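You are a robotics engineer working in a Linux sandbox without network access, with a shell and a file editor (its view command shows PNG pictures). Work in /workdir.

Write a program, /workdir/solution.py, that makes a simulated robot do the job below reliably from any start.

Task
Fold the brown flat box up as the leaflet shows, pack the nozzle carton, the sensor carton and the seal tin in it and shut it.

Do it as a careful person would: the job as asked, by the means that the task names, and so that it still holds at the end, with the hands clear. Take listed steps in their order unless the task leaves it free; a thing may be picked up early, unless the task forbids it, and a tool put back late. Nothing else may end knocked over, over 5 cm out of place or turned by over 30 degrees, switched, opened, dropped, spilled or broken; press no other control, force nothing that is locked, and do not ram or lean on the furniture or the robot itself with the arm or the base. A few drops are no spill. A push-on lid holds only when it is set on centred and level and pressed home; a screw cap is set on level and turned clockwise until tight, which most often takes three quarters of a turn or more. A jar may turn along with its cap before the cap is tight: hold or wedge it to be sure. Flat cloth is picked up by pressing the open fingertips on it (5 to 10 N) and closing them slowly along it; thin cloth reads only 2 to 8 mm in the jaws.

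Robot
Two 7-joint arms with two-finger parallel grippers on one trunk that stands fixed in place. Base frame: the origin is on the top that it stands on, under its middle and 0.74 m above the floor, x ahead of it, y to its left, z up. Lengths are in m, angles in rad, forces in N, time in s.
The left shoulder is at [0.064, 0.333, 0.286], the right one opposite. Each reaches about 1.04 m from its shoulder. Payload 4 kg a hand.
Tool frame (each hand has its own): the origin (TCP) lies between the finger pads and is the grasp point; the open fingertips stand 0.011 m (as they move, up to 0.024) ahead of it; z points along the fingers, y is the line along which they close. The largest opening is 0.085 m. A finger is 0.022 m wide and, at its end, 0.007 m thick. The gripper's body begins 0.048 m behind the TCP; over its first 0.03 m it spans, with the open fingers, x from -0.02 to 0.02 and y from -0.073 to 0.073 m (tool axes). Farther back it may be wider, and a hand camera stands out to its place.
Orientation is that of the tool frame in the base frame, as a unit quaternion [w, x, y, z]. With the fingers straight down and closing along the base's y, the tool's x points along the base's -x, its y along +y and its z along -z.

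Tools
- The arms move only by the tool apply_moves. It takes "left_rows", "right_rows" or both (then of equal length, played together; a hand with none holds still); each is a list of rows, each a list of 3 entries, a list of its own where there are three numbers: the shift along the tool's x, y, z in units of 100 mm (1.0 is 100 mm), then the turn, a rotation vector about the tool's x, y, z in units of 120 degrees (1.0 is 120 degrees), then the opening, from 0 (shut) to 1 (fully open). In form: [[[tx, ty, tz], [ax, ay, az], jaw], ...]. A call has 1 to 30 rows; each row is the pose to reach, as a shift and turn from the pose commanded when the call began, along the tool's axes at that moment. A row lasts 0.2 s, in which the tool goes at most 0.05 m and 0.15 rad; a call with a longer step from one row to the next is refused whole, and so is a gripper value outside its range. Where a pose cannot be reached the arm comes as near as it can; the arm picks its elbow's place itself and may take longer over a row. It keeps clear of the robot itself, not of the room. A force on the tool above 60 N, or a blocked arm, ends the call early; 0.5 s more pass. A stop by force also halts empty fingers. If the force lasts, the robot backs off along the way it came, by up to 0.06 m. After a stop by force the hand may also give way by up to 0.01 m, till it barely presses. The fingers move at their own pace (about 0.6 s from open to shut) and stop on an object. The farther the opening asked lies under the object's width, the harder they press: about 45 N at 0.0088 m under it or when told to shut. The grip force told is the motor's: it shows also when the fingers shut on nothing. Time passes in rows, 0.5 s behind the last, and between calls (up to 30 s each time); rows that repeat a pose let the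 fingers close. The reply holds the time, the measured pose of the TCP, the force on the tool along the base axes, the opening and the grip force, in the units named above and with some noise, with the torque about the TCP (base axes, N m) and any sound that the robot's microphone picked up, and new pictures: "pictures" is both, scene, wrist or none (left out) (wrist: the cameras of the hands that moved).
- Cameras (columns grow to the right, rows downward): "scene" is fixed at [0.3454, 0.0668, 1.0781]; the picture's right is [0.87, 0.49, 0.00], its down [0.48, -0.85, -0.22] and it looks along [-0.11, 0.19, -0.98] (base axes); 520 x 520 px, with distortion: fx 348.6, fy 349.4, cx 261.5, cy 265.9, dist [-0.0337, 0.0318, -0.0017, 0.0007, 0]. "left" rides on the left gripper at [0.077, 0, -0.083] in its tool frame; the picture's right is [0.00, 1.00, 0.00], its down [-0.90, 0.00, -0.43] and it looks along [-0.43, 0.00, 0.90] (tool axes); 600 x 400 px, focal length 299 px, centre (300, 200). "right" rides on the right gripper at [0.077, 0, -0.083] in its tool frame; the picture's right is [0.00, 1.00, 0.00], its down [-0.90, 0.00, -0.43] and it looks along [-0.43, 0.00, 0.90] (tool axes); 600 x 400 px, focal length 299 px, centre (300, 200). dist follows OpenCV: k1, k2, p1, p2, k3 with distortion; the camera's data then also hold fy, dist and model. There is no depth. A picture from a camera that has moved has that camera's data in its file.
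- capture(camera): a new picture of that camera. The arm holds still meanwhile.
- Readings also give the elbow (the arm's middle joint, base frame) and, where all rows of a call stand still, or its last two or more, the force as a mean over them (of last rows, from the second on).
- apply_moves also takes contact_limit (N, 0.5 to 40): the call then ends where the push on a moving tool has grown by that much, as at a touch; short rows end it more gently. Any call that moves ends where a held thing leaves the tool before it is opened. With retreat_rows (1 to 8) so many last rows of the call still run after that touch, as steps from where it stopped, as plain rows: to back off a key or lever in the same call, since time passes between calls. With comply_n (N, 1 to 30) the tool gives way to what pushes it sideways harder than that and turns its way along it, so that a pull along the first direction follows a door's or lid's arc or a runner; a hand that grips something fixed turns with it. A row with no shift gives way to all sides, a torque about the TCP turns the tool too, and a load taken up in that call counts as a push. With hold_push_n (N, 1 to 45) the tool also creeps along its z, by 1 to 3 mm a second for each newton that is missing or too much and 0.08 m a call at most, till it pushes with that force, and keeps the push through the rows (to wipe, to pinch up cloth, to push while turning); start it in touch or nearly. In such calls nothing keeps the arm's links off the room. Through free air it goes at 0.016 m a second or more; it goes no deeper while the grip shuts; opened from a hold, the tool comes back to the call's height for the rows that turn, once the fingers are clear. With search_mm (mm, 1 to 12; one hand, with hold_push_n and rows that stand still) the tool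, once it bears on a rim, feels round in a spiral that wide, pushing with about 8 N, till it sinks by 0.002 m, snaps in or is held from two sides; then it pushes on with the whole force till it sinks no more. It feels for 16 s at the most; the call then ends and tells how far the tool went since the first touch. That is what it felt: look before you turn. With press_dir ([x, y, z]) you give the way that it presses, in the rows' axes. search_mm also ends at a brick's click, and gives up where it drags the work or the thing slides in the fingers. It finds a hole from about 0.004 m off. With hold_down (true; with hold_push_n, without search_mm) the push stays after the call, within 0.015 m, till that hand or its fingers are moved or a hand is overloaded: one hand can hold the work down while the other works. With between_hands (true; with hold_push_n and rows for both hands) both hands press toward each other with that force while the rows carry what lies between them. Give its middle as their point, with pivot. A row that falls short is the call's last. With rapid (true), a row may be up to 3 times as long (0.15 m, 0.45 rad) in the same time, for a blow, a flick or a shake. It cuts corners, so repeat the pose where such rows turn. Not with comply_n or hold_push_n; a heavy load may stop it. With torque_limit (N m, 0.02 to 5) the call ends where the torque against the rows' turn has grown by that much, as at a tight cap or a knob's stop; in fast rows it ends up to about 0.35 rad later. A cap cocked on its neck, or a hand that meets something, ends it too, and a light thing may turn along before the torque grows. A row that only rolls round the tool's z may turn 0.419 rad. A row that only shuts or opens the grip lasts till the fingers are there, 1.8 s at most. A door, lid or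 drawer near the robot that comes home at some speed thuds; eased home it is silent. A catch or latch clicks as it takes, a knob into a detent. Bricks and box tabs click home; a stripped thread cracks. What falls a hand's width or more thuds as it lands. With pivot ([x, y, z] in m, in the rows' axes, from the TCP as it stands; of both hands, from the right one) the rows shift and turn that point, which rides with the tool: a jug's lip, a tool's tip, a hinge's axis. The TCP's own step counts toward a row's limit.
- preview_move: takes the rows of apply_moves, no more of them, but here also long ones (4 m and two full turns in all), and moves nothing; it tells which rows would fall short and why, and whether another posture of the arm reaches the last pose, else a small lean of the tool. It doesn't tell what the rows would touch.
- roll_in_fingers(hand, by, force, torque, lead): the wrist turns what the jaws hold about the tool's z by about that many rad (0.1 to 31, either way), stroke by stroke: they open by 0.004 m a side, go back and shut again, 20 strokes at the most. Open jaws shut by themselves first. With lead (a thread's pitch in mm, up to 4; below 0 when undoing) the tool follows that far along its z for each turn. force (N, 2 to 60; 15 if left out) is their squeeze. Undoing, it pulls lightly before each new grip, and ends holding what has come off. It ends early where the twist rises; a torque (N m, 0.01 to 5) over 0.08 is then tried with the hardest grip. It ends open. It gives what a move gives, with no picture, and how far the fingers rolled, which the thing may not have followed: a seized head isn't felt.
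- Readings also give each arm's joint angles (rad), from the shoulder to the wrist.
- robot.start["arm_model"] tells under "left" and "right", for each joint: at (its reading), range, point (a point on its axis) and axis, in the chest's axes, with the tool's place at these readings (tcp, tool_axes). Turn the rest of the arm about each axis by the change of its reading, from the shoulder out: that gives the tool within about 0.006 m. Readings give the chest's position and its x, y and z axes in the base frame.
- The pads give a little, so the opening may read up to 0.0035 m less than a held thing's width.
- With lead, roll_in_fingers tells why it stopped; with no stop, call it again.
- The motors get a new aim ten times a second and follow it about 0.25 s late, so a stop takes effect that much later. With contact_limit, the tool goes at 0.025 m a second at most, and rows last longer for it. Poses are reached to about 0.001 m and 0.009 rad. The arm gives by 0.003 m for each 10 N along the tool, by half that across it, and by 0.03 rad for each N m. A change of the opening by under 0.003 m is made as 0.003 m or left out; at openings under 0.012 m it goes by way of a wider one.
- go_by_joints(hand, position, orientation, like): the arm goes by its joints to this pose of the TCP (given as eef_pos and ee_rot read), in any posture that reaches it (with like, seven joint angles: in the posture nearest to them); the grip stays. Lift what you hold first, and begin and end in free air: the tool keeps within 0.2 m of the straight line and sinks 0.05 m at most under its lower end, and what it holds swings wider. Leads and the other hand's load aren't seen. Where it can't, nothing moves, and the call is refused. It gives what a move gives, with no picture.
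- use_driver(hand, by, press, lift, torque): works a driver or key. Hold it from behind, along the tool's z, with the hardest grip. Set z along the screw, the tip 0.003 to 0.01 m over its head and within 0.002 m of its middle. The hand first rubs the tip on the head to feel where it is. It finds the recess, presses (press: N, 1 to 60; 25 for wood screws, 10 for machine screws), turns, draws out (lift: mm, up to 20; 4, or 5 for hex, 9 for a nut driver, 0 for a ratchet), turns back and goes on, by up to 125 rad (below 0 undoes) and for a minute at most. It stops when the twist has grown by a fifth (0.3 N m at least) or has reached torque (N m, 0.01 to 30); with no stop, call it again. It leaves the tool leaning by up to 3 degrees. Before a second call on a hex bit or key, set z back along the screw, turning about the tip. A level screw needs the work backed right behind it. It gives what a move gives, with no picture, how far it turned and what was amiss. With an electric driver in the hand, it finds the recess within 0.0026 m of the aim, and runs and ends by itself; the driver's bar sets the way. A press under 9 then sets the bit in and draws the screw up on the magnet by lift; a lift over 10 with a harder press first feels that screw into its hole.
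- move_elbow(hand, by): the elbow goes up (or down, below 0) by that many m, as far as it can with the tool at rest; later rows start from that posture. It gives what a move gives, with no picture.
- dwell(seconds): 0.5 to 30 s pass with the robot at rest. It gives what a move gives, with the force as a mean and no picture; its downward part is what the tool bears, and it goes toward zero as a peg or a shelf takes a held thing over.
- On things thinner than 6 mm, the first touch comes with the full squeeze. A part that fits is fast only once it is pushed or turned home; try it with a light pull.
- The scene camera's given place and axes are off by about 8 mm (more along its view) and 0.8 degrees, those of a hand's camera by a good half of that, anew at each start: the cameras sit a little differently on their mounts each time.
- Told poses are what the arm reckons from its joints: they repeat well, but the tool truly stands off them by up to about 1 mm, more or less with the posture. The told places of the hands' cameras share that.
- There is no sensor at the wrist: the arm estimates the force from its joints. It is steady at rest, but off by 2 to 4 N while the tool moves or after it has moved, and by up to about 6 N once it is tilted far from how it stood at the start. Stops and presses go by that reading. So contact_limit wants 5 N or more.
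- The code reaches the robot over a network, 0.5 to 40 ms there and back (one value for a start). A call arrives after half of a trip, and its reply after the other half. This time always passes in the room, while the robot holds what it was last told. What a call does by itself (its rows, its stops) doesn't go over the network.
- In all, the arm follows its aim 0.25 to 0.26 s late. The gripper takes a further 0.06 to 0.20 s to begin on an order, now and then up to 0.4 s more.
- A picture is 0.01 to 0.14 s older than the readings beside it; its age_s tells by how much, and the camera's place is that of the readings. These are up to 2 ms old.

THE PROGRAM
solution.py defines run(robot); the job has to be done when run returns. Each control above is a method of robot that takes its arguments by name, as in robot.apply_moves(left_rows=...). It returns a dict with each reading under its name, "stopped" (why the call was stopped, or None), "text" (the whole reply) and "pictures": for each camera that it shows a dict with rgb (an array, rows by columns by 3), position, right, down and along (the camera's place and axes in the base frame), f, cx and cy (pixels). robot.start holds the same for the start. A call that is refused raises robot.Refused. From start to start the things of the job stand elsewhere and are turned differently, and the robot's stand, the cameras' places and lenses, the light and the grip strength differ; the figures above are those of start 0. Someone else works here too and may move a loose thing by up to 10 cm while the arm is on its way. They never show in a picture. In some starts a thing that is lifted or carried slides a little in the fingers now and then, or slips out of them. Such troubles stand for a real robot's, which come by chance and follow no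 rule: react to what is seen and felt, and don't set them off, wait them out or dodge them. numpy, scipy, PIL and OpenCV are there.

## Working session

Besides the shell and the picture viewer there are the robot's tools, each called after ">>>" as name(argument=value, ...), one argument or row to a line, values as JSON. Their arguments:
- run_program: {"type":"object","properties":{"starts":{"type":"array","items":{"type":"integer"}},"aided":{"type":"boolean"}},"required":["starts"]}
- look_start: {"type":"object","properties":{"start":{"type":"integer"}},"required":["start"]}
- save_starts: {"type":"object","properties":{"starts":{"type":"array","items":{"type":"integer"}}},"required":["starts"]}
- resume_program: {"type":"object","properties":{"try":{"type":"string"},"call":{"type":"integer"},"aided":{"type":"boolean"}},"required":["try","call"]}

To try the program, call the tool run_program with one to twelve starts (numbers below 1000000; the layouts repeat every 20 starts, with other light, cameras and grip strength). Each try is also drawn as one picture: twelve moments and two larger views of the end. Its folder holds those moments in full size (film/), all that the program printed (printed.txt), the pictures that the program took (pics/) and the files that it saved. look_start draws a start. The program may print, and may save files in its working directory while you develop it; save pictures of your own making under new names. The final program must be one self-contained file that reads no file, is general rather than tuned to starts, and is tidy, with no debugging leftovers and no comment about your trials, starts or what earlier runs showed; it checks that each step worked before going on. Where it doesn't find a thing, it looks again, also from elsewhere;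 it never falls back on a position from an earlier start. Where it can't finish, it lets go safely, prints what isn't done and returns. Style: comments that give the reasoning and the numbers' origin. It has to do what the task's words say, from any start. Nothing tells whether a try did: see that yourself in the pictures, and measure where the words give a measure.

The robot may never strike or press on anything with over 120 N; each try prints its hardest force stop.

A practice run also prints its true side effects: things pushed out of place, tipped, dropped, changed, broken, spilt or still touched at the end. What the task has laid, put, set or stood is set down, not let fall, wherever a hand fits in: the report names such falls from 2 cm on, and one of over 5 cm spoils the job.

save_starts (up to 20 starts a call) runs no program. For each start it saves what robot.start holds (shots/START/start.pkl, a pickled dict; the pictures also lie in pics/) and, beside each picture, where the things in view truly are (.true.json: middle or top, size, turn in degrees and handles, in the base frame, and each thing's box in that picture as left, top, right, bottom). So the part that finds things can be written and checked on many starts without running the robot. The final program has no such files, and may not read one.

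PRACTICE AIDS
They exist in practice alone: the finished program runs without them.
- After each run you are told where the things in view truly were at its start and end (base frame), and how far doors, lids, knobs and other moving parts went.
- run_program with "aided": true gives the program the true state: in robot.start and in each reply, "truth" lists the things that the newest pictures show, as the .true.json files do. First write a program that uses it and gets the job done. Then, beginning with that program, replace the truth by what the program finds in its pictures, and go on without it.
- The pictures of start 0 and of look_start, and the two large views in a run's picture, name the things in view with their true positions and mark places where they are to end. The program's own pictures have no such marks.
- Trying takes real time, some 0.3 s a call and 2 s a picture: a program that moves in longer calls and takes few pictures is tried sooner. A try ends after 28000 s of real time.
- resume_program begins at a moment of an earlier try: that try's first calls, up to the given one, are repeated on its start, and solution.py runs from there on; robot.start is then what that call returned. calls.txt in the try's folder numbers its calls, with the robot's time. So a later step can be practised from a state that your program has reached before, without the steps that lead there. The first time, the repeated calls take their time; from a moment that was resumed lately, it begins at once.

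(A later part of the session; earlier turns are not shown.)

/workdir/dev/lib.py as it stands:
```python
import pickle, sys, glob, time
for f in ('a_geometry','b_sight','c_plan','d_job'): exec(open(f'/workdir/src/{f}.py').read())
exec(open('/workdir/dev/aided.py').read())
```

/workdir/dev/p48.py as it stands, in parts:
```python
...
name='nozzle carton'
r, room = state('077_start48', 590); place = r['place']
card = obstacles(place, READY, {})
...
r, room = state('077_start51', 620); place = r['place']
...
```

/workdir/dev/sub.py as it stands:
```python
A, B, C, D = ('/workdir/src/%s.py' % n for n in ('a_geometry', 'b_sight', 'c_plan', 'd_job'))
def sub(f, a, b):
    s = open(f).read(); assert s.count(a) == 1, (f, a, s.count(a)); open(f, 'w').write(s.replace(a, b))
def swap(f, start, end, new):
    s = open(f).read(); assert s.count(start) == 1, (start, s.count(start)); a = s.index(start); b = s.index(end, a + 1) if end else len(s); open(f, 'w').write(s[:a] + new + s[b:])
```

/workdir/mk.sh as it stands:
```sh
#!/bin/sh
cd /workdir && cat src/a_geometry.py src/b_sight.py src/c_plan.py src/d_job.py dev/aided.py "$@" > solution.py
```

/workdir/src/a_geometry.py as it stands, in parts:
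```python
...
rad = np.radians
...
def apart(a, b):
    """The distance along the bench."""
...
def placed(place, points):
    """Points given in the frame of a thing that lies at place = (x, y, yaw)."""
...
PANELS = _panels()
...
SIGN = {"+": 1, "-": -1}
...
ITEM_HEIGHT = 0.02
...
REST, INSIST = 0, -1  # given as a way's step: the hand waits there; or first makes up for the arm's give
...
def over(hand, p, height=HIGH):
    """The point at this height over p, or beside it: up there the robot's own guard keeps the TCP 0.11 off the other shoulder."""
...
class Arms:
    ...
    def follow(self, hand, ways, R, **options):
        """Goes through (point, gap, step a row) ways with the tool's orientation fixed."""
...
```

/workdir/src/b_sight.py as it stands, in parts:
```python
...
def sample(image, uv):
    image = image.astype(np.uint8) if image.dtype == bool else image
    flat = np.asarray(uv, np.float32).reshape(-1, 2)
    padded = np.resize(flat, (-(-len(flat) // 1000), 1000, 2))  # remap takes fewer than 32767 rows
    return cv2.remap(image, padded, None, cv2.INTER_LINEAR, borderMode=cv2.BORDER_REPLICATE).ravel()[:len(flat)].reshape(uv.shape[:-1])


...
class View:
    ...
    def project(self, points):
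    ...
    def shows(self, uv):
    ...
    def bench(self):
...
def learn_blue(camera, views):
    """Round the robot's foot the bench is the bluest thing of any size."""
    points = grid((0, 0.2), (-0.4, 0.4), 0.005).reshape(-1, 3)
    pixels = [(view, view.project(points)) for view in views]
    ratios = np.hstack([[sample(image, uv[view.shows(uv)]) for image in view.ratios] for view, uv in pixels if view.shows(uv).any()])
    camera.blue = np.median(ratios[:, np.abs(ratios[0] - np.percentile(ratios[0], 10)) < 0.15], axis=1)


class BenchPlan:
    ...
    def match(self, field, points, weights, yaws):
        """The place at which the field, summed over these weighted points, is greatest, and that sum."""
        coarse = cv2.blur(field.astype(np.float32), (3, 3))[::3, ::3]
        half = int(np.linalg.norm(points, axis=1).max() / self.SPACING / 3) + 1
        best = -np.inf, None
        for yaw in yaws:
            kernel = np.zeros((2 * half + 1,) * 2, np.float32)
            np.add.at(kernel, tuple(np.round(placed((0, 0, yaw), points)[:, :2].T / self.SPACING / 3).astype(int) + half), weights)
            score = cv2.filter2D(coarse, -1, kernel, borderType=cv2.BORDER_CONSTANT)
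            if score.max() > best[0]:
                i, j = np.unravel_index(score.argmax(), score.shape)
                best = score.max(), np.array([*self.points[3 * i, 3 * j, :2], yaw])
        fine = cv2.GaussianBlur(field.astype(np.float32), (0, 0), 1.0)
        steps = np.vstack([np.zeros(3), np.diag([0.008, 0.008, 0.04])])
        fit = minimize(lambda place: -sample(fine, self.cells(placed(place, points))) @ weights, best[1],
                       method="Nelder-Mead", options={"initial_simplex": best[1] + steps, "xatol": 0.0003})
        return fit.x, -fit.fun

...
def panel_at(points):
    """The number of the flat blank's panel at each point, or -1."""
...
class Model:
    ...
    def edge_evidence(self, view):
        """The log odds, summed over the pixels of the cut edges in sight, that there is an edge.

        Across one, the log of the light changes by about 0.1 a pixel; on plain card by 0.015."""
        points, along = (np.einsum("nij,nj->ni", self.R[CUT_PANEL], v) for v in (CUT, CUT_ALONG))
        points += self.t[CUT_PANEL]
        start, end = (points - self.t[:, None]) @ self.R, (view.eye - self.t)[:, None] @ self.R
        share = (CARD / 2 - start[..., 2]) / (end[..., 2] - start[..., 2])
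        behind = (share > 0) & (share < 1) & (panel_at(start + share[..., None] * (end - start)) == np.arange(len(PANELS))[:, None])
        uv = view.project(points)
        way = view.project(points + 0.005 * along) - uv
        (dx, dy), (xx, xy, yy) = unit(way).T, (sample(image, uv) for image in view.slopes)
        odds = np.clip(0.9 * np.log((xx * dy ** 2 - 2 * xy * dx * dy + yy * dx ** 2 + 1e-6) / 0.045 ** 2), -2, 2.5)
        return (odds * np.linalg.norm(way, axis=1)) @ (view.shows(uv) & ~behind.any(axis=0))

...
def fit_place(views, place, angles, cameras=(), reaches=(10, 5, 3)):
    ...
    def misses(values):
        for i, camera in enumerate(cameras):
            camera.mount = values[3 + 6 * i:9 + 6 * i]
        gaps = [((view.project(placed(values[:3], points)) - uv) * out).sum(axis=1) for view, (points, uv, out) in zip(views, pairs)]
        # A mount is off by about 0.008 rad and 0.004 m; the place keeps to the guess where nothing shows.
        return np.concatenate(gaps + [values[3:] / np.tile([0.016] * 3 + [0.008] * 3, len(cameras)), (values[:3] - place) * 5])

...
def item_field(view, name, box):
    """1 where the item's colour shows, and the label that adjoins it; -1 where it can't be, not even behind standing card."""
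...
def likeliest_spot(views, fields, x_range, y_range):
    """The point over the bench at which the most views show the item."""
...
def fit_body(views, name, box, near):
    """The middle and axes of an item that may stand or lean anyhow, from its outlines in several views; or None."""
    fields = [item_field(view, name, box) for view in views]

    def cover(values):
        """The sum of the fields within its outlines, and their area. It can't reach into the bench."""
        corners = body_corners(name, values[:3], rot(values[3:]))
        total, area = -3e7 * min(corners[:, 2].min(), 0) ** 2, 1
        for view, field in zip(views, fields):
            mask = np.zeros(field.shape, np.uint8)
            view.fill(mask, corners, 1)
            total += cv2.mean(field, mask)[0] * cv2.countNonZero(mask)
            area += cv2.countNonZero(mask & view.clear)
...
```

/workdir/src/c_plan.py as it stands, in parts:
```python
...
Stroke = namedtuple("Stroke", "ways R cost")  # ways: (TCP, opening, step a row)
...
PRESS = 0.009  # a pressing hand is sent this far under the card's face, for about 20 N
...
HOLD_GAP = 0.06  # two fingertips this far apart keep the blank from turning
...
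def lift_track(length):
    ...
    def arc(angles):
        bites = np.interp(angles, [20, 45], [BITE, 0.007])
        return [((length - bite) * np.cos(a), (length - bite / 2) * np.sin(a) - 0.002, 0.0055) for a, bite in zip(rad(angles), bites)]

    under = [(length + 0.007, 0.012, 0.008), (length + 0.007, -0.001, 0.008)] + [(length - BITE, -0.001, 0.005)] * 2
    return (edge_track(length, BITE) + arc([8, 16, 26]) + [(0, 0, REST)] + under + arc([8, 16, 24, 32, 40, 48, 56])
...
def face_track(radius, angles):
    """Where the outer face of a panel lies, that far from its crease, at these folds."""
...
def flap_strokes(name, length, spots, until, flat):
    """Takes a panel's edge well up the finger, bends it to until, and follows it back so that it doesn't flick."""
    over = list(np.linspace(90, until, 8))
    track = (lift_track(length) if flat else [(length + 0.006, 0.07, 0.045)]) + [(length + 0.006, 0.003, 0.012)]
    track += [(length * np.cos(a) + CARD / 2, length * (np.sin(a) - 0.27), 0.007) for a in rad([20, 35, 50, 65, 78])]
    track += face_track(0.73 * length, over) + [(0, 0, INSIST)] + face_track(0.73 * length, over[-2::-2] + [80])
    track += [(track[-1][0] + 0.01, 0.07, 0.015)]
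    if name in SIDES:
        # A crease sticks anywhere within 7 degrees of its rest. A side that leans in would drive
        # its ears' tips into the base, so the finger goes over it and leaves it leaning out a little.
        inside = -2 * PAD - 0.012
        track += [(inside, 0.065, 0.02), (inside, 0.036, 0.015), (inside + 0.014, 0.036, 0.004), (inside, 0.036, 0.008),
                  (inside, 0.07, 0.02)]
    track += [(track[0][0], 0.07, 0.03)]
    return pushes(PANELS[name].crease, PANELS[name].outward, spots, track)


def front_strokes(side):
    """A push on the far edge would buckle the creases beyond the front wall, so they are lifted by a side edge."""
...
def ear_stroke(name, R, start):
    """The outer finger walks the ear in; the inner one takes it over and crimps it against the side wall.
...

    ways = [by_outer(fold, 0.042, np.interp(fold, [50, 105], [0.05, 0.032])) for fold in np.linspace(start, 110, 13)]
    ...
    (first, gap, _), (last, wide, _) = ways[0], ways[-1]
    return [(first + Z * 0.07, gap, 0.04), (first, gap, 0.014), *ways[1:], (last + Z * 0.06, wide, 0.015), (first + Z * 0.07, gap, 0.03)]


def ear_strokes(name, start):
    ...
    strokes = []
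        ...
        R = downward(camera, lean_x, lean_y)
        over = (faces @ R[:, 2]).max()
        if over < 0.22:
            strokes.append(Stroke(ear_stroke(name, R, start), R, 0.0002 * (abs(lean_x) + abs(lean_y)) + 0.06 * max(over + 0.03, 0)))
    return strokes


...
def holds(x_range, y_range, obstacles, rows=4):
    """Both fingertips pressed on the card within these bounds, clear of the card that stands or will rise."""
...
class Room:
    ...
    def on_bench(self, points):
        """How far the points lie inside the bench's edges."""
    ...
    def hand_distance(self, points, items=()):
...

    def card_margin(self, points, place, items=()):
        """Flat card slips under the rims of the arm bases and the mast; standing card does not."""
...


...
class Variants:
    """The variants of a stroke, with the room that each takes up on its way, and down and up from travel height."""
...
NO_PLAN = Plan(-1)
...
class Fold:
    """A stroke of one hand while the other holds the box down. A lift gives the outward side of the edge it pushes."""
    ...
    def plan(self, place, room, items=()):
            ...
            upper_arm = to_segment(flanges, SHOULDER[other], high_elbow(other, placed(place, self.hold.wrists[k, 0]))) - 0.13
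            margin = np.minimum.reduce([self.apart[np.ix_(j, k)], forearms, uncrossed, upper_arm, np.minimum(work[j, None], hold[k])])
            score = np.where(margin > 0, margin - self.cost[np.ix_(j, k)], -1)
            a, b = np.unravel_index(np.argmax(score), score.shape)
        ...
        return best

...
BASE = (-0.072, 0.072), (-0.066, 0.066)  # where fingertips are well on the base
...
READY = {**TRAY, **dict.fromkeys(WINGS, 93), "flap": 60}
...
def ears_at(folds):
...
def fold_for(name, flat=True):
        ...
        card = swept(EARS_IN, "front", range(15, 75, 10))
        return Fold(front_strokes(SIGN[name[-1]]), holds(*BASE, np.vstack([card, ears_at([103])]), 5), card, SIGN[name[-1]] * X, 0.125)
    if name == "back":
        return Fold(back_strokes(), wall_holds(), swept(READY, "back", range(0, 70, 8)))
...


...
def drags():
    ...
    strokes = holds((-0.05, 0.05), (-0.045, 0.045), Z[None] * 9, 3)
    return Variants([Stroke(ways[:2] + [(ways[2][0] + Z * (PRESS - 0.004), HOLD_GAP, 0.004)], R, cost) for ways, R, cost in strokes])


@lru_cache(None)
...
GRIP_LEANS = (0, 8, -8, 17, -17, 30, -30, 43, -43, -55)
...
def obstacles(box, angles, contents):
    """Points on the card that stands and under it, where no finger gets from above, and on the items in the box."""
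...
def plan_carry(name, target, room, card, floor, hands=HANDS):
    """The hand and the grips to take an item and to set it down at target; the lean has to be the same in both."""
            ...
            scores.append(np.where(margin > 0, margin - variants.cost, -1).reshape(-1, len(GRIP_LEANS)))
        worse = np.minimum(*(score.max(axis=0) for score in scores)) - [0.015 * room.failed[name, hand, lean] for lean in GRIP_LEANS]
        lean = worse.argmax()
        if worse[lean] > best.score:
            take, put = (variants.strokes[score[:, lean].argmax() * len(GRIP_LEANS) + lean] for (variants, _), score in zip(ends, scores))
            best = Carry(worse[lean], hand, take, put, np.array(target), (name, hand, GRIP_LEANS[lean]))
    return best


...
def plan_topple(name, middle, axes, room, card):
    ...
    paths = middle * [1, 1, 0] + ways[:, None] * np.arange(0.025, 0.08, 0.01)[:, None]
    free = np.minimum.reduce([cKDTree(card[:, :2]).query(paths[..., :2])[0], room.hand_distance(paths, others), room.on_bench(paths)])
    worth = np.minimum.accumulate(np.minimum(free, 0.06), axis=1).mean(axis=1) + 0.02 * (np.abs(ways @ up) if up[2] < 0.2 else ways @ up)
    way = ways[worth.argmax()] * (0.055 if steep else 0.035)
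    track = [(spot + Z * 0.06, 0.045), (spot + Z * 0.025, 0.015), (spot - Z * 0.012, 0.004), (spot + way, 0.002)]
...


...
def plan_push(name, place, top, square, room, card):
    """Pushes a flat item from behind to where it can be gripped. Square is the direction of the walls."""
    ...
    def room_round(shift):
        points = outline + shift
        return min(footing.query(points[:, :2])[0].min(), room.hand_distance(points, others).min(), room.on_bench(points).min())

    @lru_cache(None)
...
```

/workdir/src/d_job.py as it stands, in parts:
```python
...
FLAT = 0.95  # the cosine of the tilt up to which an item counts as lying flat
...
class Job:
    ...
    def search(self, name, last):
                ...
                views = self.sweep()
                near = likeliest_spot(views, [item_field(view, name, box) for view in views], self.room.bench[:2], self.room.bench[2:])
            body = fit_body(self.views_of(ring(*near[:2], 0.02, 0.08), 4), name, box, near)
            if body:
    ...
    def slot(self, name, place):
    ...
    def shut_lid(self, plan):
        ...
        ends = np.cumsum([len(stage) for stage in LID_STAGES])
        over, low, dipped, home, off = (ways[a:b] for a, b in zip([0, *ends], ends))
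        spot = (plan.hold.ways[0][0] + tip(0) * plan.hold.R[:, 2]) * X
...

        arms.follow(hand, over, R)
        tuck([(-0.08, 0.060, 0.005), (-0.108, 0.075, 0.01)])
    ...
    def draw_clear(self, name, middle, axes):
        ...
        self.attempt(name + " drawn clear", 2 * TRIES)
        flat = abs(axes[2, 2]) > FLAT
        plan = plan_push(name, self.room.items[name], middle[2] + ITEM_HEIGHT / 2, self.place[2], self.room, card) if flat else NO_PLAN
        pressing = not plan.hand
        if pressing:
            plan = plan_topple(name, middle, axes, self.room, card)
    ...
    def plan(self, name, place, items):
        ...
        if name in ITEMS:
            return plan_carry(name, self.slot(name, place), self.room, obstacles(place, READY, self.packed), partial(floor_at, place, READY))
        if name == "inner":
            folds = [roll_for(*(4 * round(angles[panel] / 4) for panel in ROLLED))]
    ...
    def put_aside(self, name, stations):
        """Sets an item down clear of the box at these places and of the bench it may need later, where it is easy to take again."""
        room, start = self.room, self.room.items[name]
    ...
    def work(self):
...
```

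```bash
cd /workdir; cat > /tmp/e.py <<'E'
exec(open('/workdir/dev/sub.py').read())
sub(B, '''    return cv2.remap(image, padded, None, cv2.INTER_LINEAR, borderMode=cv2.BORDER_REPLICATE).ravel()[:len(flat)].reshape(uv.shape[:-1])
''', '''    values = cv2.remap(image, padded, None, cv2.INTER_LINEAR, borderMode=cv2.BORDER_REPLICATE)
    return values.ravel()[:len(flat)].reshape(uv.shape[:-1])
''')
sub(B, '''    ratios = np.hstack([[sample(image, uv[view.shows(uv)]) for image in view.ratios] for view, uv in pixels if view.shows(uv).any()])
''', '''    ratios = np.hstack([[sample(image, uv[view.shows(uv)]) for image in view.ratios]
                        for view, uv in pixels if view.shows(uv).any()])
''')
sub(B, '''            np.add.at(kernel, tuple(np.round(placed((0, 0, yaw), points)[:, :2].T / self.SPACING / 3).astype(int) + half), weights)
''', '''            cells = np.round(placed((0, 0, yaw), points)[:, :2].T / self.SPACING / 3).astype(int) + half
            np.add.at(kernel, tuple(cells), weights)
''')
sub(B, '''        behind = (share > 0) & (share < 1) & (panel_at(start + share[..., None] * (end - start)) == np.arange(len(PANELS))[:, None])
''', '''        pierced = panel_at(start + share[..., None] * (end - start)) == np.arange(len(PANELS))[:, None]
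        behind = (share > 0) & (share < 1) & pierced
''')
sub(B, '''        gaps = [((view.project(placed(values[:3], points)) - uv) * out).sum(axis=1) for view, (points, uv, out) in zip(views, pairs)]
''', '''        gaps = [((view.project(placed(values[:3], points)) - uv) * out).sum(axis=1)
                for view, (points, uv, out) in zip(views, pairs)]
''')
sub(C, '''        return [((length - bite) * np.cos(a), (length - bite / 2) * np.sin(a) - 0.002, 0.0055) for a, bite in zip(rad(angles), bites)]
''', '''        return [((length - bite) * np.cos(a), (length - bite / 2) * np.sin(a) - 0.002, 0.0055)
                for a, bite in zip(rad(angles), bites)]
''')
sub(C, '''    return [(first + Z * 0.07, gap, 0.04), (first, gap, 0.014), *ways[1:], (last + Z * 0.06, wide, 0.015), (first + Z * 0.07, gap, 0.03)]
''', '''    return [(first + Z * 0.07, gap, 0.04), (first, gap, 0.014), *ways[1:],
            (last + Z * 0.06, wide, 0.015), (first + Z * 0.07, gap, 0.03)]
''')
sub(C, '''        over = (faces @ R[:, 2]).max()
        if over < 0.22:
            strokes.append(Stroke(ear_stroke(name, R, start), R, 0.0002 * (abs(lean_x) + abs(lean_y)) + 0.06 * max(over + 0.03, 0)))
''', '''        overhang = (faces @ R[:, 2]).max()
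        if overhang < 0.22:
            cost = 0.0002 * (abs(lean_x) + abs(lean_y)) + 0.06 * max(overhang + 0.03, 0)
            strokes.append(Stroke(ear_stroke(name, R, start), R, cost))
''')
sub(C, '''            margin = np.minimum.reduce([self.apart[np.ix_(j, k)], forearms, uncrossed, upper_arm, np.minimum(work[j, None], hold[k])])
''', '''            alone = np.minimum(work[j, None], hold[k])
            margin = np.minimum.reduce([alone, self.apart[np.ix_(j, k)], forearms, uncrossed, upper_arm])
''')
sub(C, '''        return Fold(front_strokes(SIGN[name[-1]]), holds(*BASE, np.vstack([card, ears_at([103])]), 5), card, SIGN[name[-1]] * X, 0.125)
''', '''        holding = holds(*BASE, np.vstack([card, ears_at([103])]), 5)
        return Fold(front_strokes(SIGN[name[-1]]), holding, card, SIGN[name[-1]] * X, 0.125)
''')
sub(C, '''    return Variants([Stroke(ways[:2] + [(ways[2][0] + Z * (PRESS - 0.004), HOLD_GAP, 0.004)], R, cost) for ways, R, cost in strokes])
''', '''    return Variants([Stroke(ways[:2] + [(ways[2][0] + Z * (PRESS - 0.004), HOLD_GAP, 0.004)], R, cost)
                     for ways, R, cost in strokes])
''')
sub(C, '''        worse = np.minimum(*(score.max(axis=0) for score in scores)) - [0.015 * room.failed[name, hand, lean] for lean in GRIP_LEANS]
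''', '''        worse = np.minimum(*(score.max(axis=0) for score in scores))
        worse = worse - [0.015 * room.failed[name, hand, lean] for lean in GRIP_LEANS]
''')
sub(C, '''            take, put = (variants.strokes[score[:, lean].argmax() * len(GRIP_LEANS) + lean] for (variants, _), score in zip(ends, scores))
''', '''            take, put = (variants.strokes[score[:, lean].argmax() * len(GRIP_LEANS) + lean]
                         for (variants, _), score in zip(ends, scores))
''')
sub(C, '''    free = np.minimum.reduce([cKDTree(card[:, :2]).query(paths[..., :2])[0], room.hand_distance(paths, others), room.on_bench(paths)])
    worth = np.minimum.accumulate(np.minimum(free, 0.06), axis=1).mean(axis=1) + 0.02 * (np.abs(ways @ up) if up[2] < 0.2 else ways @ up)
''', '''    free = np.minimum.accumulate(room.free_round(paths, cKDTree(card[:, :2]), others), axis=1)
    downhill = np.abs(ways @ up) if up[2] < 0.2 else ways @ up
    worth = np.minimum(free, 0.06).mean(axis=1) + 0.02 * downhill
''')
sub(C, '''        points = outline + shift
        return min(footing.query(points[:, :2])[0].min(), room.hand_distance(points, others).min(), room.on_bench(points).min())
''', '''        return room.free_round(outline + shift, footing, others).min()
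''')
sub(C, '''    def card_margin(self''', '''    def free_round(self, points, footing, items):
        """The free bench round these points; footing is a tree of where the card stands on it."""
        return np.minimum.reduce([footing.query(points[..., :2])[0], self.hand_distance(points, items), self.on_bench(points)])

    def card_margin(self''')
sub(D, '''                near = likeliest_spot(views, [item_field(view, name, box) for view in views], self.room.bench[:2], self.room.bench[2:])
''', '''                fields = [item_field(view, name, box) for view in views]
                near = likeliest_spot(views, fields, self.room.bench[:2], self.room.bench[2:])
''')
sub(D, '''        flat = abs(axes[2, 2]) > FLAT
        plan = plan_push(name, self.room.items[name], middle[2] + ITEM_HEIGHT / 2, self.place[2], self.room, card) if flat else NO_PLAN
        pressing = not plan.hand
''', '''        plan = NO_PLAN
        if abs(axes[2, 2]) > FLAT:
            plan = plan_push(name, self.room.items[name], middle[2] + ITEM_HEIGHT / 2, self.place[2], self.room, card)
        pressing = not plan.hand
''')
sub(D, '''            return plan_carry(name, self.slot(name, place), self.room, obstacles(place, READY, self.packed), partial(floor_at, place, READY))
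''', '''            card = obstacles(place, READY, self.packed)
            return plan_carry(name, self.slot(name, place), self.room, card, partial(floor_at, place, READY))
''')
sub(D, '''"""Sets an item down clear of the box at these places and of the bench it may need later, where it is easy to take again."""''',
 '''"""Sets an item down where it is easy to take again, clear of the box at these places and of those it may need later."""''')
sub(D, '''        over, low, dipped, home, off = ''', '''        swept_up, low, dipped, home, off = ''')
sub(D, '''        arms.follow(hand, over, R)''', '''        arms.follow(hand, swept_up, R)''')
sub(C, '''    over = list(np.linspace(90, until, 8))''', '''    beyond = list(np.linspace(90, until, 8))''')
sub(C, '''face_track(0.73 * length, over) + [(0, 0, INSIST)] + face_track(0.73 * length, over[-2::-2] + [80])''', '''face_track(0.73 * length, beyond) + [(0, 0, INSIST)] + face_track(0.73 * length, beyond[-2::-2] + [80])''')
s = open(A).read()
head = '''"""Folds a flat mailer box up, packs three things in it and shuts it, with two arms and their hand cameras.

The order is the leaflet's: side walls up, the four ears in, front wall up, inner wall rolled in till
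its tabs click, the lid's wings and flap up; then the things go in, and the lid is shut with wings and
flap inside. One hand holds the box down while the other folds. After each step a model of the box
is fitted to new pictures, and the next step is whichever the measured folds still call for; so a
step that did not hold is done again. Where the arms have no room for a step, the box is slid first.
"""
'''
if not s.startswith('"""'): open(A, 'w').write(head + s)
E
python /tmp/e.py; python dev/undefined.py; grep -n "\bover\b *=" src/*.py; python dev/p48.py | head -8; ./mk.sh
```

```text
undefined []
unused ['__init__', '_', 'run'] []
long lines 0 2330
nozzle carton -25 -36 -10 carry -1000 0.3s
   right 19 z [ 0.  0. -1.] gap 0.07 [(-43, -104, 11), (-31, -60, 23)]
nozzle carton -29 -40 0 carry -1000 0.2s
   right 19 z [ 0.  0. -1.] gap 0.07 [(-29, -109, 11), (-29, -64, 23)]
nozzle carton -29 -49 0 carry -1000 0.2s
   left 8 z [ 0.07 -0.25 -0.97] gap 0.07 [(-114, -72, 14), (-83, -40, 26)]
nozzle carton -45 -40 0 carry -1000 0.2s
   right 17 z [ 0.  0. -1.] gap 0.07 [(-45, -109, 11), (-45, -64, 23)]
```

>>> run_program(
  starts=[64,67,68,71,74,79,66,69,77,78,72,63],
  aided=true,
)

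```text
start 64: the program ran to its end; ended at 1485 s after 725 calls; force stops 2, the hardest at 60 N; side effects: none; picture: runs/081_start64/film.png
truly, at the start (base frame, m): brown flat box middle [0.154, 0.076, 0.002], turned -179.0 degrees; nozzle carton middle [0.256, 0.361, 0.01], turned -96.0 degrees; brown flat box inside top [0.154, 0.074, 0.003], turned -179.0 degrees; sensor carton middle [0.161, -0.355, 0.01], turned 72.0 degrees; seal tin middle [0.157, 0.362, 0.01], turned 157.0 degrees; leaflet middle [0.433, 0.003, 0.133], turned -103.0 degrees; brown flat box left side middle [0.266, 0.078, 0.002], turned to 0.0 degrees (shut 90.0, open 0.0); brown flat box left back ear middle [0.267, -0.028, 0.002], turned to 0.0 degrees (shut 90.0, open 0.0); brown flat box left front ear middle [0.264, 0.185, 0.002], turned to -0.0 degrees (shut 90.0, open 0.0); brown flat box left lid wing middle [0.258, -0.133, 0.002], turned to 0.0 degrees (shut 90.0, open 0.0); brown flat box back wall middle [0.156, -0.03, 0.002], turned to -0.0 degrees (shut 90.0, open 0.0); brown flat box front wall middle [0.153, 0.182, 0.002], turned to -0.0 degrees (shut 90.0, open 0.0); brown flat box wall top middle [0.153, 0.21, 0.002], turned to -0.0 degrees (shut 90.0, open 0.0); end guide middle [0.225, 0.85, 0.009], turned -93.0 degrees; brown flat box inner wall middle [0.152, 0.238, 0.002], turned to 0.0 degrees (shut 90.0, open 0.0); brown flat box lid middle [0.157, -0.131, 0.002], turned to 0.0 degrees (shut 90.0, open 0.0)
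truly, at the end (base frame, m): brown flat box left back ear middle [0.238, -0.094, 0.026], turned to 94.1 degrees (shut 90.0, open 0.0); brown flat box lid middle [0.171, -0.032, 0.051], turned to 92.0 degrees (shut 90.0, open 0.0); brown flat box back wall middle [0.181, -0.108, 0.026], turned to 87.9 degrees (shut 90.0, open 0.0); brown flat box left lid wing middle [0.252, -0.019, 0.032], turned to 90.3 degrees (shut 90.0, open 0.0); brown flat box left side middle [0.256, -0.015, 0.026], turned to 90.4 degrees (shut 90.0, open 0.0); leaflet middle [0.433, 0.003, 0.133], turned -103.0 degrees; brown flat box wall top middle [0.161, 0.052, 0.051], turned to 81.2 degrees (shut 90.0, open 0.0); brown flat box right lid wing middle [0.091, -0.039, 0.032], turned to 95.2 degrees (shut 90.0, open 0.0); brown flat box lid flap middle [0.162, 0.044, 0.031], turned to 87.8 degrees (shut 90.0, open 0.0); brown flat box right side middle [0.085, -0.036, 0.026], turned to 91.4 degrees (shut 90.0, open 0.0); brown flat box inner wall middle [0.161, 0.048, 0.027], turned to 97.9 degrees (shut 90.0, open 0.0); brown flat box front wall middle [0.16, 0.055, 0.026], turned to 89.5 degrees (shut 90.0, open 0.0)
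truly, parts that move: brown flat box left side turns from 90 (shut) to 0 (open) degrees: 0 at the start, 0 to 161 on the way, 90.4 at the end; brown flat box left back ear turns from 90 (shut) to 0 (open) degrees: 0 at the start, -78.9 to 163.6 on the way, 94.1 at the end; brown flat box left front ear turns from 90 (shut) to 0 (open) degrees: -0 at the start, -78.9 to 159.8 on the way, 89.6 at the end; brown flat box left lid wing turns from 90 (shut) to 0 (open) degrees: 0 at the start, 0 to 155.2 on the way, 90.3 at the end; brown flat box back wall turns from 90 (shut) to 0 (open) degrees: -0 at the start, -0.2 to 90.7 on the way, 87.9 at the end; brown flat box front wall turns from 90 (shut) to 0 (open) degrees: -0 at the start, -0.1 to 90.5 on the way, 89.5 at the end; brown flat box wall top turns from 90 (shut) to 0 (open) degrees: -0 at the start, -0.1 to 89.8 on the way, 81.2 at the end; brown flat box inner wall turns from 90 (shut) to 0 (open) degrees: 0 at the start, 0 to 109 on the way, 97.9 at the end
survey t=78 [154.  75. 181.] ['nozzle carton', 'sensor carton', 'seal tin']
#73 slide[125 100 181] 
#104 side-(l3) s-=83 fe-=-43 be-=-44 
#121 slide[200 125 159] s-=90 
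   !! #134 stopped in row 2 (left hand): the force on the tool passed its limit at 60 N (the readings are from after the stop); the commanded
Looking again: stopped in row 2 (left hand): the force on the tool passed its limit at 60 N (the readings are from after the stop).
#147 side+(r11) moved[8 -2 0]
   !! #158 stopped in row 8 (left hand): the force on the tool passed its limit at 60 N (the readings are from after the stop); the commanded
Looking again: stopped in row 8 (left hand): the force on the tool passed its limit at 60 N (the readings are from after the stop).
#172 side+(r11) 
#205 side+(r10) s+=83 fe+=-42 be+=-42 fe-=-36 moved[7 -3 0]
#229 bear-(r12) be-=96 
#245 slide[185 75 173] be+=-34 
#269 fear-(l18) s-=84 fe-=93 
#300 slide[290 250 152] s+=90 
#327 bear+(r18) be+=96 
#351 fear+(l15) fe+=96 
#365 upright s-=90 
#399 slide[185 -125 187] 
#423 front(l9) front=22 
#445 inner(l6) front=90 top=75 inner=104 fe+=90 
#465 seat top=81 inner=98 heard: click, click
#494 flap(r11) flap=65 
#522 wing-(r3) 
#540 slide[290 275 166] w-=90 
#573 wing+(r14) w+=95 moved[8 -2 -1]
#591 slide[170 -25 187] 
#612 NOZZ(l5) 
#647 SENS(r6) 
#677 SEAL(r1) 
#699 back(r6) back=23 flap=55 
#725 lid(r6) back=88 lid=92 flap=88 
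DONE t=1485

start 67: the program ran to its end; ended at 1541 s after 727 calls; force stops 1, the hardest at 60 N; side effects: none; picture: runs/081_start67/film.png
truly, at the start (base frame, m): brown flat box middle [0.079, -0.152, 0.002], turned 177.0 degrees; nozzle carton middle [0.252, 0.242, 0.01], turned -10.0 degrees; brown flat box inside top [0.079, -0.154, 0.003], turned 177.0 degrees; sensor carton middle [0.144, -0.624, 0.01], turned 179.0 degrees; seal tin middle [-0.003, 0.165, 0.01], turned 97.0 degrees; leaflet middle [0.415, -0.103, 0.133], turned -72.0 degrees; brown flat box left front ear middle [0.196, -0.051, 0.002], turned to -0.0 degrees (shut 90.0, open 0.0); brown flat box left side middle [0.19, -0.158, 0.002], turned to 0.0 degrees (shut 90.0, open 0.0); brown flat box left lid wing middle [0.169, -0.368, 0.002], turned to 0.0 degrees (shut 90.0, open 0.0); brown flat box left back ear middle [0.185, -0.264, 0.002], turned to 0.0 degrees (shut 90.0, open 0.0); brown flat box lid flap middle [0.063, -0.455, 0.002], turned to 0.0 degrees (shut 90.0, open 0.0)
truly, at the end (base frame, m): brown flat box middle [0.246, -0.302, 0.002], turned 166.0 degrees; nozzle carton middle [0.275, -0.296, 0.013], turned 166.0 degrees; brown flat box inside top [0.245, -0.304, 0.003], turned 166.0 degrees; sensor carton middle [0.248, -0.348, 0.013], turned 166.0 degrees; seal tin middle [0.209, -0.281, 0.013], turned 54.0 degrees; brown flat box back wall middle [0.226, -0.382, 0.026], turned to 87.8 degrees (shut 90.0, open 0.0); brown flat box right back ear middle [0.17, -0.362, 0.026], turned to 93.5 degrees (shut 90.0, open 0.0); brown flat box left back ear middle [0.285, -0.39, 0.026], turned to 93.6 degrees (shut 90.0, open 0.0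); brown flat box lid middle [0.244, -0.309, 0.051], turned to 91.7 degrees (shut 90.0, open 0.0); brown flat box right lid wing middle [0.167, -0.286, 0.032], turned to 95.2 degrees (shut 90.0, open 0.0); brown flat box left lid wing middle [0.323, -0.324, 0.032], turned to 93.9 degrees (shut 90.0, open 0.0); brown flat box right side middle [0.162, -0.281, 0.026], turned to 90.0 degrees (shut 90.0, open 0.0); brown flat box left side middle [0.33, -0.322, 0.026], turned to 90.1 degrees (shut 90.0, open 0.0); brown flat box wall top middle [0.264, -0.226, 0.051], turned to 81.0 degrees (shut 90.0, open 0.0); leaflet middle [0.416, -0.117, 0.133], turned -71.0 degrees; brown flat box lid flap middle [0.262, -0.234, 0.032], turned to 88.0 degrees (shut 90.0, open 0.0)
truly, parts that move: brown flat box left front ear turns from 90 (shut) to 0 (open) degrees: -0 at the start, -78 to 164.2 on the way, 89.6 at the end; brown flat box left side turns from 90 (shut) to 0 (open) degrees: 0 at the start, 0 to 160.7 on the way, 90.1 at the end; brown flat box left lid wing turns from 90 (shut) to 0 (open) degrees: 0 at the start, 0 to 160.2 on the way, 93.9 at the end; brown flat box left back ear turns from 90 (shut) to 0 (open) degrees: 0 at the start, -77.9 to 172 on the way, 93.6 at the end; brown flat box lid flap turns from 90 (shut) to 0 (open) degrees: 0 at the start, 0 to 109.7 on the way, 88 at the end; brown flat box lid turns from 90 (shut) to 0 (open) degrees: 0 at the start, -0.5 to 91.7 on the way, 91.7 at the end; brown flat box back wall turns from 90 (shut) to 0 (open) degrees: -0 at the start, -0.3 to 90.7 on the way, 87.8 at the end; brown flat box front wall turns from 90 (shut) to 0 (open) degrees: -0 at the start, -0 to 90.5 on the way, 89.5 at the end
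survey t=76 [  79. -152.  177.] ['nozzle carton', 'sensor carton', 'seal tin']
#92 side-(r-3) s-=83 fe-=-43 be-=-43 
#140 slide[170 125 152] s-=90 
   !! #153 stopped in row 2 (left hand): the force on the tool passed its limit at 60 N (the readings are from after the stop); the commanded
Looking again: stopped in row 2 (left hand): the force on the tool passed its limit at 60 N (the readings are from after the stop).
#163 side+(r5) 
#193 side+(r3) s+=83 fe+=-43 be+=-43 
#222 bear-(r13) s-=83 be-=101 moved[-8 9 -3]
#248 fear-(l12) s-=92 fe-=96 
#263 slide[215 175 138] s+=90 
#293 bear+(r18) be+=96 
#322 fear+(l7) fe+=95 
#360 slide[245 175 124] 
#385 front(l6) front=23 
#416 inner(l16) front=90 top=74 inner=104 fe+=90 fe-=90 
#426 seat top=81 inner=98 heard: click, click
#441 slide[110 125 194] 
#468 flap(r11) flap=63 moved[-4 6 0]
#486 slide[155 75 187] 
#516 wing+(l13) w+=95 moved[8 1 -1]
#533 slide[170 100 166] 
#562 wing-(r5) w-=94 
#594 NOZZ(l2) 
#626 SENS(r6) 
#647 SEAL(r15) 
#661 slide[230 300 159] 
#680 back(r16) back=24 flap=52 
#697 slide[245 -300 166] 
#727 lid(r13) back=88 lid=92 flap=88 be-=94 
DONE t=1540

start 68: the program ran to its end; ended at 1430 s after 695 calls; force stops 0; side effects: none; picture: runs/081_start68/film.png
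truly, at the start (base frame, m): brown flat box middle [0.178, -0.04, 0.002], turned 150.0 degrees; nozzle carton middle [0.153, 0.32, 0.01], turned 114.0 degrees; brown flat box inside top [0.177, -0.042, 0.003], turned 150.0 degrees; sensor carton middle [0.241, -0.569, 0.01], turned -87.0 degrees; seal tin middle [0.009, 0.16, 0.01], turned -123.0 degrees; leaflet middle [0.482, -0.116, 0.133], turned -90.0 degrees; brown flat box left back ear middle [0.221, -0.187, 0.002], turned to 0.0 degrees (shut 90.0, open 0.0); brown flat box left side middle [0.274, -0.096, 0.002], turned to 0.0 degrees (shut 90.0, open 0.0); brown flat box left lid wing middle [0.159, -0.273, 0.002], turned to 0.0 degrees (shut 90.0, open 0.0); brown flat box left front ear middle [0.328, -0.003, 0.002], turned to -0.0 degrees (shut 90.0, open 0.0); brown flat box back wall middle [0.124, -0.132, 0.002], turned to -0.0 degrees (shut 90.0, open 0.0); brown flat box inner wall middle [0.259, 0.099, 0.002], turned to 0.0 degrees (shut 90.0, open 0.0)
truly, at the end (base frame, m): brown flat box inside top [0.276, -0.026, 0.003], turned -173.0 degrees; brown flat box lid middle [0.276, -0.031, 0.049], turned to 92.9 degrees (shut 90.0, open 0.0); leaflet middle [0.482, -0.116, 0.133], turned -90.0 degrees; brown flat box wall top middle [0.265, 0.053, 0.051], turned to 81.1 degrees (shut 90.0, open 0.0); brown flat box left lid wing middle [0.356, -0.018, 0.03], turned to 95.0 degrees (shut 90.0, open 0.0); brown flat box left side middle [0.361, -0.014, 0.026], turned to 91.4 degrees (shut 90.0, open 0.0); brown flat box back wall middle [0.286, -0.106, 0.026], turned to 88.1 degrees (shut 90.0, open 0.0); brown flat box lid flap middle [0.267, 0.045, 0.028], turned to 86.9 degrees (shut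 90.0, open 0.0); brown flat box inner wall middle [0.266, 0.049, 0.027], turned to 97.9 degrees (shut 90.0, open 0.0); brown flat box front wall middle [0.265, 0.057, 0.026], turned to 89.5 degrees (shut 90.0, open 0.0); brown flat box right lid wing middle [0.196, -0.039, 0.03], turned to 94.0 degrees (shut 90.0, open 0.0); brown flat box right side middle [0.189, -0.036, 0.026], turned to 89.7 degrees (shut 90.0, open 0.0)
truly, parts that move: brown flat box left back ear turns from 90 (shut) to 0 (open) degrees: 0 at the start, -78.9 to 164.7 on the way, 95.7 at the end; brown flat box left side turns from 90 (shut) to 0 (open) degrees: 0 at the start, 0 to 161.1 on the way, 91.4 at the end; brown flat box left lid wing turns from 90 (shut) to 0 (open) degrees: 0 at the start, 0 to 162.4 on the way, 95 at the end; brown flat box left front ear turns from 90 (shut) to 0 (open) degrees: -0 at the start, -78.9 to 162 on the way, 89.6 at the end; brown flat box back wall turns from 90 (shut) to 0 (open) degrees: -0 at the start, -0.3 to 90.7 on the way, 88.1 at the end; brown flat box inner wall turns from 90 (shut) to 0 (open) degrees: 0 at the start, 0 to 106.5 on the way, 97.9 at the end; brown flat box wall top turns from 90 (shut) to 0 (open) degrees: -0 at the start, -0.2 to 91.4 on the way, 81.1 at the end; brown flat box front wall turns from 90 (shut) to 0 (open) degrees: -0 at the start, -0.1 to 90.4 on the way, 89.5 at the end
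survey t=83 [177. -40. 150.] ['nozzle carton', 'sensor carton', 'seal tin']
#98 side-(r16) s-=84 fe-=-44 be-=-44 
#114 slide[275 100 159] s-=90 
#151 side+(r11) s+=83 fe+=-40 be+=-41 
#185 bear+(r18) s+=88 be+=95 
#215 fear-(l17) fe-=95 
#248 fear+(l7) fe+=95 
#280 bear-(r5) be-=97 
#295 slide[230 50 180] 
#313 front(l8) front=12 
#330 slide[290 150 124] 
#361 front(l9) front=26 
#391 inner(l19) front=90 top=79 inner=100 fe+=90 fe-=90 
#401 seat heard: click, click
#415 slide[305 175 152] 
#445 wing-(r16) w-=95 
#473 wing+(l7) w+=94 
#512 flap(l6) CONFIRM[-3 3] moved[13 0 -3]
#525 slide[260 175 173] 
   !! #529 right hand : row 5 (row 5: the arm would meet the robot's body; short by 0.009 m and
Looking again: the right hand did not reach its pose.
#536 NOZZ(r-6) 
 #550 found nozz at[ 124 -130 12] tilt0 true tilt0 err[-1 0 1]
#567 slide[260 150 180] flap=63 
#591 NOZZ(r-4) 
#618 SENS(r6) 
#634 SEAL(r15) 
#654 back(r15) back=24 flap=52 
#669 slide[275 -25 187] 
#695 lid(r17) back=88 lid=93 flap=87 
DONE t=1430

start 71: the program ran to its end; ended at 1471 s after 744 calls; force stops 0; side effects: none; picture: runs/081_start71/film.png
truly, at the start (base frame, m): brown flat box middle [0.035, 0.154, 0.002], turned -5.0 degrees; nozzle carton middle [0.051, -0.226, 0.01], turned -27.0 degrees; brown flat box inside top [0.035, 0.155, 0.003], turned -5.0 degrees; sensor carton middle [-0.014, 0.645, 0.01], turned -22.0 degrees; seal tin middle [0.103, -0.123, 0.01], turned 84.0 degrees; brown flat box right front ear middle [0.137, 0.037, 0.002], turned to -0.0 degrees (shut 90.0, open 0.0); brown flat box right side middle [0.146, 0.144, 0.002], turned to 0.0 degrees (shut 90.0, open 0.0); brown flat box right back ear middle [0.155, 0.249, 0.002], turned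 to 0.0 degrees (shut 90.0, open 0.0); brown flat box right lid wing middle [0.154, 0.355, 0.002], turned to 0.0 degrees (shut 90.0, open 0.0)
truly, at the end (base frame, m): brown flat box middle [0.147, -0.026, 0.002], turned 0.0 degrees; nozzle carton middle [0.116, -0.037, 0.013], turned -180.0 degrees; brown flat box inside top [0.147, -0.025, 0.003], turned 0.0 degrees; sensor carton middle [0.131, 0.02, 0.013], turned -179.0 degrees; seal tin middle [0.188, -0.036, 0.013], turned 114.0 degrees; brown flat box lid middle [0.147, -0.02, 0.051], turned to 92.0 degrees (shut 90.0, open 0.0); brown flat box right lid wing middle [0.228, -0.022, 0.032], turned to 92.8 degrees (shut 90.0, open 0.0); brown flat box back wall middle [0.146, 0.056, 0.026], turned to 87.9 degrees (shut 90.0, open 0.0); brown flat box right side middle [0.233, -0.026, 0.026], turned to 91.5 degrees (shut 90.0, open 0.0); brown flat box left back ear middle [0.088, 0.049, 0.025], turned to 94.9 degrees (shut 90.0, open 0.0); brown flat box wall top middle [0.147, -0.105, 0.051], turned to 80.7 degrees (shut 90.0, open 0.0); brown flat box left lid wing middle [0.067, -0.023, 0.032], turned to 96.7 degrees (shut 90.0, open 0.0); brown flat box lid flap middle [0.147, -0.097, 0.031], turned to 87.7 degrees (shut 90.0, open 0.0); brown flat box inner wall middle [0.147, -0.101, 0.027], turned to 98.3 degrees (shut 90.0, open 0.0); brown flat box left side middle [0.061, -0.027, 0.026], turned to 91.5 degrees (shut 90.0, open 0.0); brown flat box front wall middle [0.147, -0.108, 0.026], turned to 89.5 degrees (shut 90.0, open 0.0)
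truly, parts that move: brown flat box right front ear turns from 90 (shut) to 0 (open) degrees: -0 at the start, -78.9 to 158.1 on the way, 89.6 at the end; brown flat box right side turns from 90 (shut) to 0 (open) degrees: 0 at the start, 0 to 161.3 on the way, 91.5 at the end; brown flat box right back ear turns from 90 (shut) to 0 (open) degrees: 0 at the start, -78.9 to 164 on the way, 95.3 at the end; brown flat box right lid wing turns from 90 (shut) to 0 (open) degrees: 0 at the start, 0 to 159.1 on the way, 92.8 at the end; brown flat box lid flap turns from 90 (shut) to 0 (open) degrees: 0 at the start, 0 to 122.1 on the way, 87.7 at the end; brown flat box lid turns from 90 (shut) to 0 (open) degrees: 0 at the start, -0.7 to 92 on the way, 92 at the end; brown flat box front wall turns from 90 (shut) to 0 (open) degrees: -0 at the start, -0 to 90 on the way, 89.5 at the end; brown flat box wall top turns from 90 (shut) to 0 (open) degrees: -0 at the start, -0 to 92.1 on the way, 80.7 at the end
survey t=82 [ 34. 154. 355.] ['nozzle carton', 'sensor carton', 'seal tin']
#80 slide[140 100 355] moved[19 1 3]
#90 slide[140 150 358] 
#127 side+(l6) CONFIRM[-6 3] s+=88 fe+=-44 be+=-44 
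#147 slide[80 75 304] 
#186 side-(r-8) s-=88 fe-=-41 be-=-37 
#208 bear+(l8) be+=96 
#228 slide[110 125 395] 
#257 fear+(l16) fe+=93 
#272 slide[95 275 367] 
#290 fear-(r-1) fe-=95 
#305 slide[110 100 395] 
#338 bear-(r-4) CONFIRM[-3 2] be-=95 
#364 front(l4) front=26 
#380 slide[140 50 360] 
#418 inner(r6) front=90 top=75 inner=104 fe-=90 
#431 seat top=81 inner=98 heard: click, click
#465 slide[110 -100 339] 
#501 flap(l16) CONFIRM[-4 1] flap=67 
#534 wing+(l13) w+=93 
#565 wing-(r6) CONFIRM[-4 0] moved[9 -6 0]
#582 slide[140 -25 360] 
#612 wing-(r8) w-=97 moved[8 -1 2]
#642 NOZZ(l-0) 
#661 SENS(l6) 
#694 SEAL(l15) 
#720 back(l-1) back=22 flap=55 
#744 lid(l-4) back=88 lid=92 flap=88 
DONE t=1472

start 74: the program ran to its end; ended at 1185 s after 583 calls; force stops 0; side effects: none; picture: runs/081_start74/film.png
truly, at the start (base frame, m): brown flat box middle [0.183, -0.018, 0.002], turned 172.0 degrees; nozzle carton middle [0.024, 0.158, 0.01], turned 94.0 degrees; brown flat box inside top [0.183, -0.02, 0.003], turned 172.0 degrees; sensor carton middle [0.224, -0.489, 0.01], turned -11.0 degrees; seal tin middle [0.172, 0.24, 0.01], turned -79.0 degrees; leaflet middle [0.452, -0.242, 0.133], turned -101.0 degrees; brown flat box left front ear middle [0.308, 0.073, 0.002], turned to -0.0 degrees (shut 90.0, open 0.0); brown flat box left side middle [0.293, -0.033, 0.002], turned to 0.0 degrees (shut 90.0, open 0.0); brown flat box wall top middle [0.201, 0.115, 0.002], turned to -0.0 degrees (shut 90.0, open 0.0); brown flat box front wall middle [0.197, 0.087, 0.002], turned to -0.0 degrees (shut 90.0, open 0.0); brown flat box inner wall middle [0.205, 0.142, 0.002], turned to 0.0 degrees (shut 90.0, open 0.0); brown flat box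 left lid wing middle [0.254, -0.24, 0.002], turned to 0.0 degrees (shut 90.0, open 0.0); brown flat box left back ear middle [0.278, -0.138, 0.002], turned to 0.0 degrees (shut 90.0, open 0.0); brown flat box right front ear middle [0.088, 0.103, 0.002], turned to -0.0 degrees (shut 90.0, open 0.0); brown flat box back wall middle [0.168, -0.123, 0.002], turned to -0.0 degrees (shut 90.0, open 0.0)
truly, at the end (base frame, m): brown flat box inside top [0.274, -0.078, 0.003], turned -180.0 degrees; brown flat box lid middle [0.274, -0.083, 0.051], turned to 92.3 degrees (shut 90.0, open 0.0); brown flat box right lid wing middle [0.194, -0.08, 0.032], turned to 94.5 degrees (shut 90.0, open 0.0); brown flat box right side middle [0.188, -0.077, 0.026], turned to 90.2 degrees (shut 90.0, open 0.0); brown flat box wall top middle [0.274, 0.002, 0.051], turned to 81.5 degrees (shut 90.0, open 0.0); brown flat box back wall middle [0.275, -0.159, 0.026], turned to 87.6 degrees (shut 90.0, open 0.0); brown flat box lid flap middle [0.274, -0.006, 0.031], turned to 87.4 degrees (shut 90.0, open 0.0); brown flat box inner wall middle [0.274, -0.002, 0.027], turned to 97.5 degrees (shut 90.0, open 0.0); brown flat box front wall middle [0.274, 0.005, 0.026], turned to 89.5 degrees (shut 90.0, open 0.0); brown flat box left lid wing middle [0.355, -0.08, 0.032], turned to 95.3 degrees (shut 90.0, open 0.0); brown flat box left side middle [0.361, -0.076, 0.026], turned to 90.6 degrees (shut 90.0, open 0.0); leaflet middle [0.452, -0.242, 0.133], turned -101.0 degrees
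truly, parts that move: brown flat box left front ear turns from 90 (shut) to 0 (open) degrees: -0 at the start, -50.6 to 161.5 on the way, 89.6 at the end; brown flat box left side turns from 90 (shut) to 0 (open) degrees: 0 at the start, 0 to 155.1 on the way, 90.6 at the end; brown flat box wall top turns from 90 (shut) to 0 (open) degrees: -0 at the start, -0 to 93.7 on the way, 81.5 at the end; brown flat box front wall turns from 90 (shut) to 0 (open) degrees: -0 at the start, -0.9 to 90.5 on the way, 89.5 at the end; brown flat box inner wall turns from 90 (shut) to 0 (open) degrees: 0 at the start, 0 to 108.8 on the way, 97.5 at the end; brown flat box left lid wing turns from 90 (shut) to 0 (open) degrees: 0 at the start, 0 to 162.4 on the way, 95.3 at the end; brown flat box left back ear turns from 90 (shut) to 0 (open) degrees: 0 at the start, -60 to 160.9 on the way, 92.2 at the end; brown flat box right front ear turns from 90 (shut) to 0 (open) degrees: -0 at the start, -77.4 to 162.9 on the way, 89.6 at the end
survey t=78 [183. -17. 172.] ['nozzle carton', 'sensor carton', 'seal tin']
#99 side-(l10) s-=87 fe-=-27 be-=-33 
#116 slide[260 0 166] 
#149 side+(l11) s+=83 fe+=-43 be+=-43 
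#180 fear-(l18) fe-=94 
#203 fear+(l7) s+=90 fe+=95 
#229 bear+(r7) be+=96 
#243 slide[230 0 173] 
#267 bear-(r18) s-=85 be-=94 
#288 front(l9) front=24 
#310 inner(l17) front=90 top=76 inner=103 fe+=90 s-=91 fe-=90 
#329 seat top=81 inner=98 heard: click, click
#364 flap(r11) flap=65 
#400 wing+(l11) w+=95 
#415 slide[290 150 145] 
#444 wing-(r17) w-=95 
#472 NOZZ(r15) 
#500 SENS(r4) 
#518 SEAL(r15) 
#539 back(r16) back=23 flap=54 
#555 slide[275 -75 180] 
#583 lid(r16) back=88 lid=92 flap=87 
DONE t=1185

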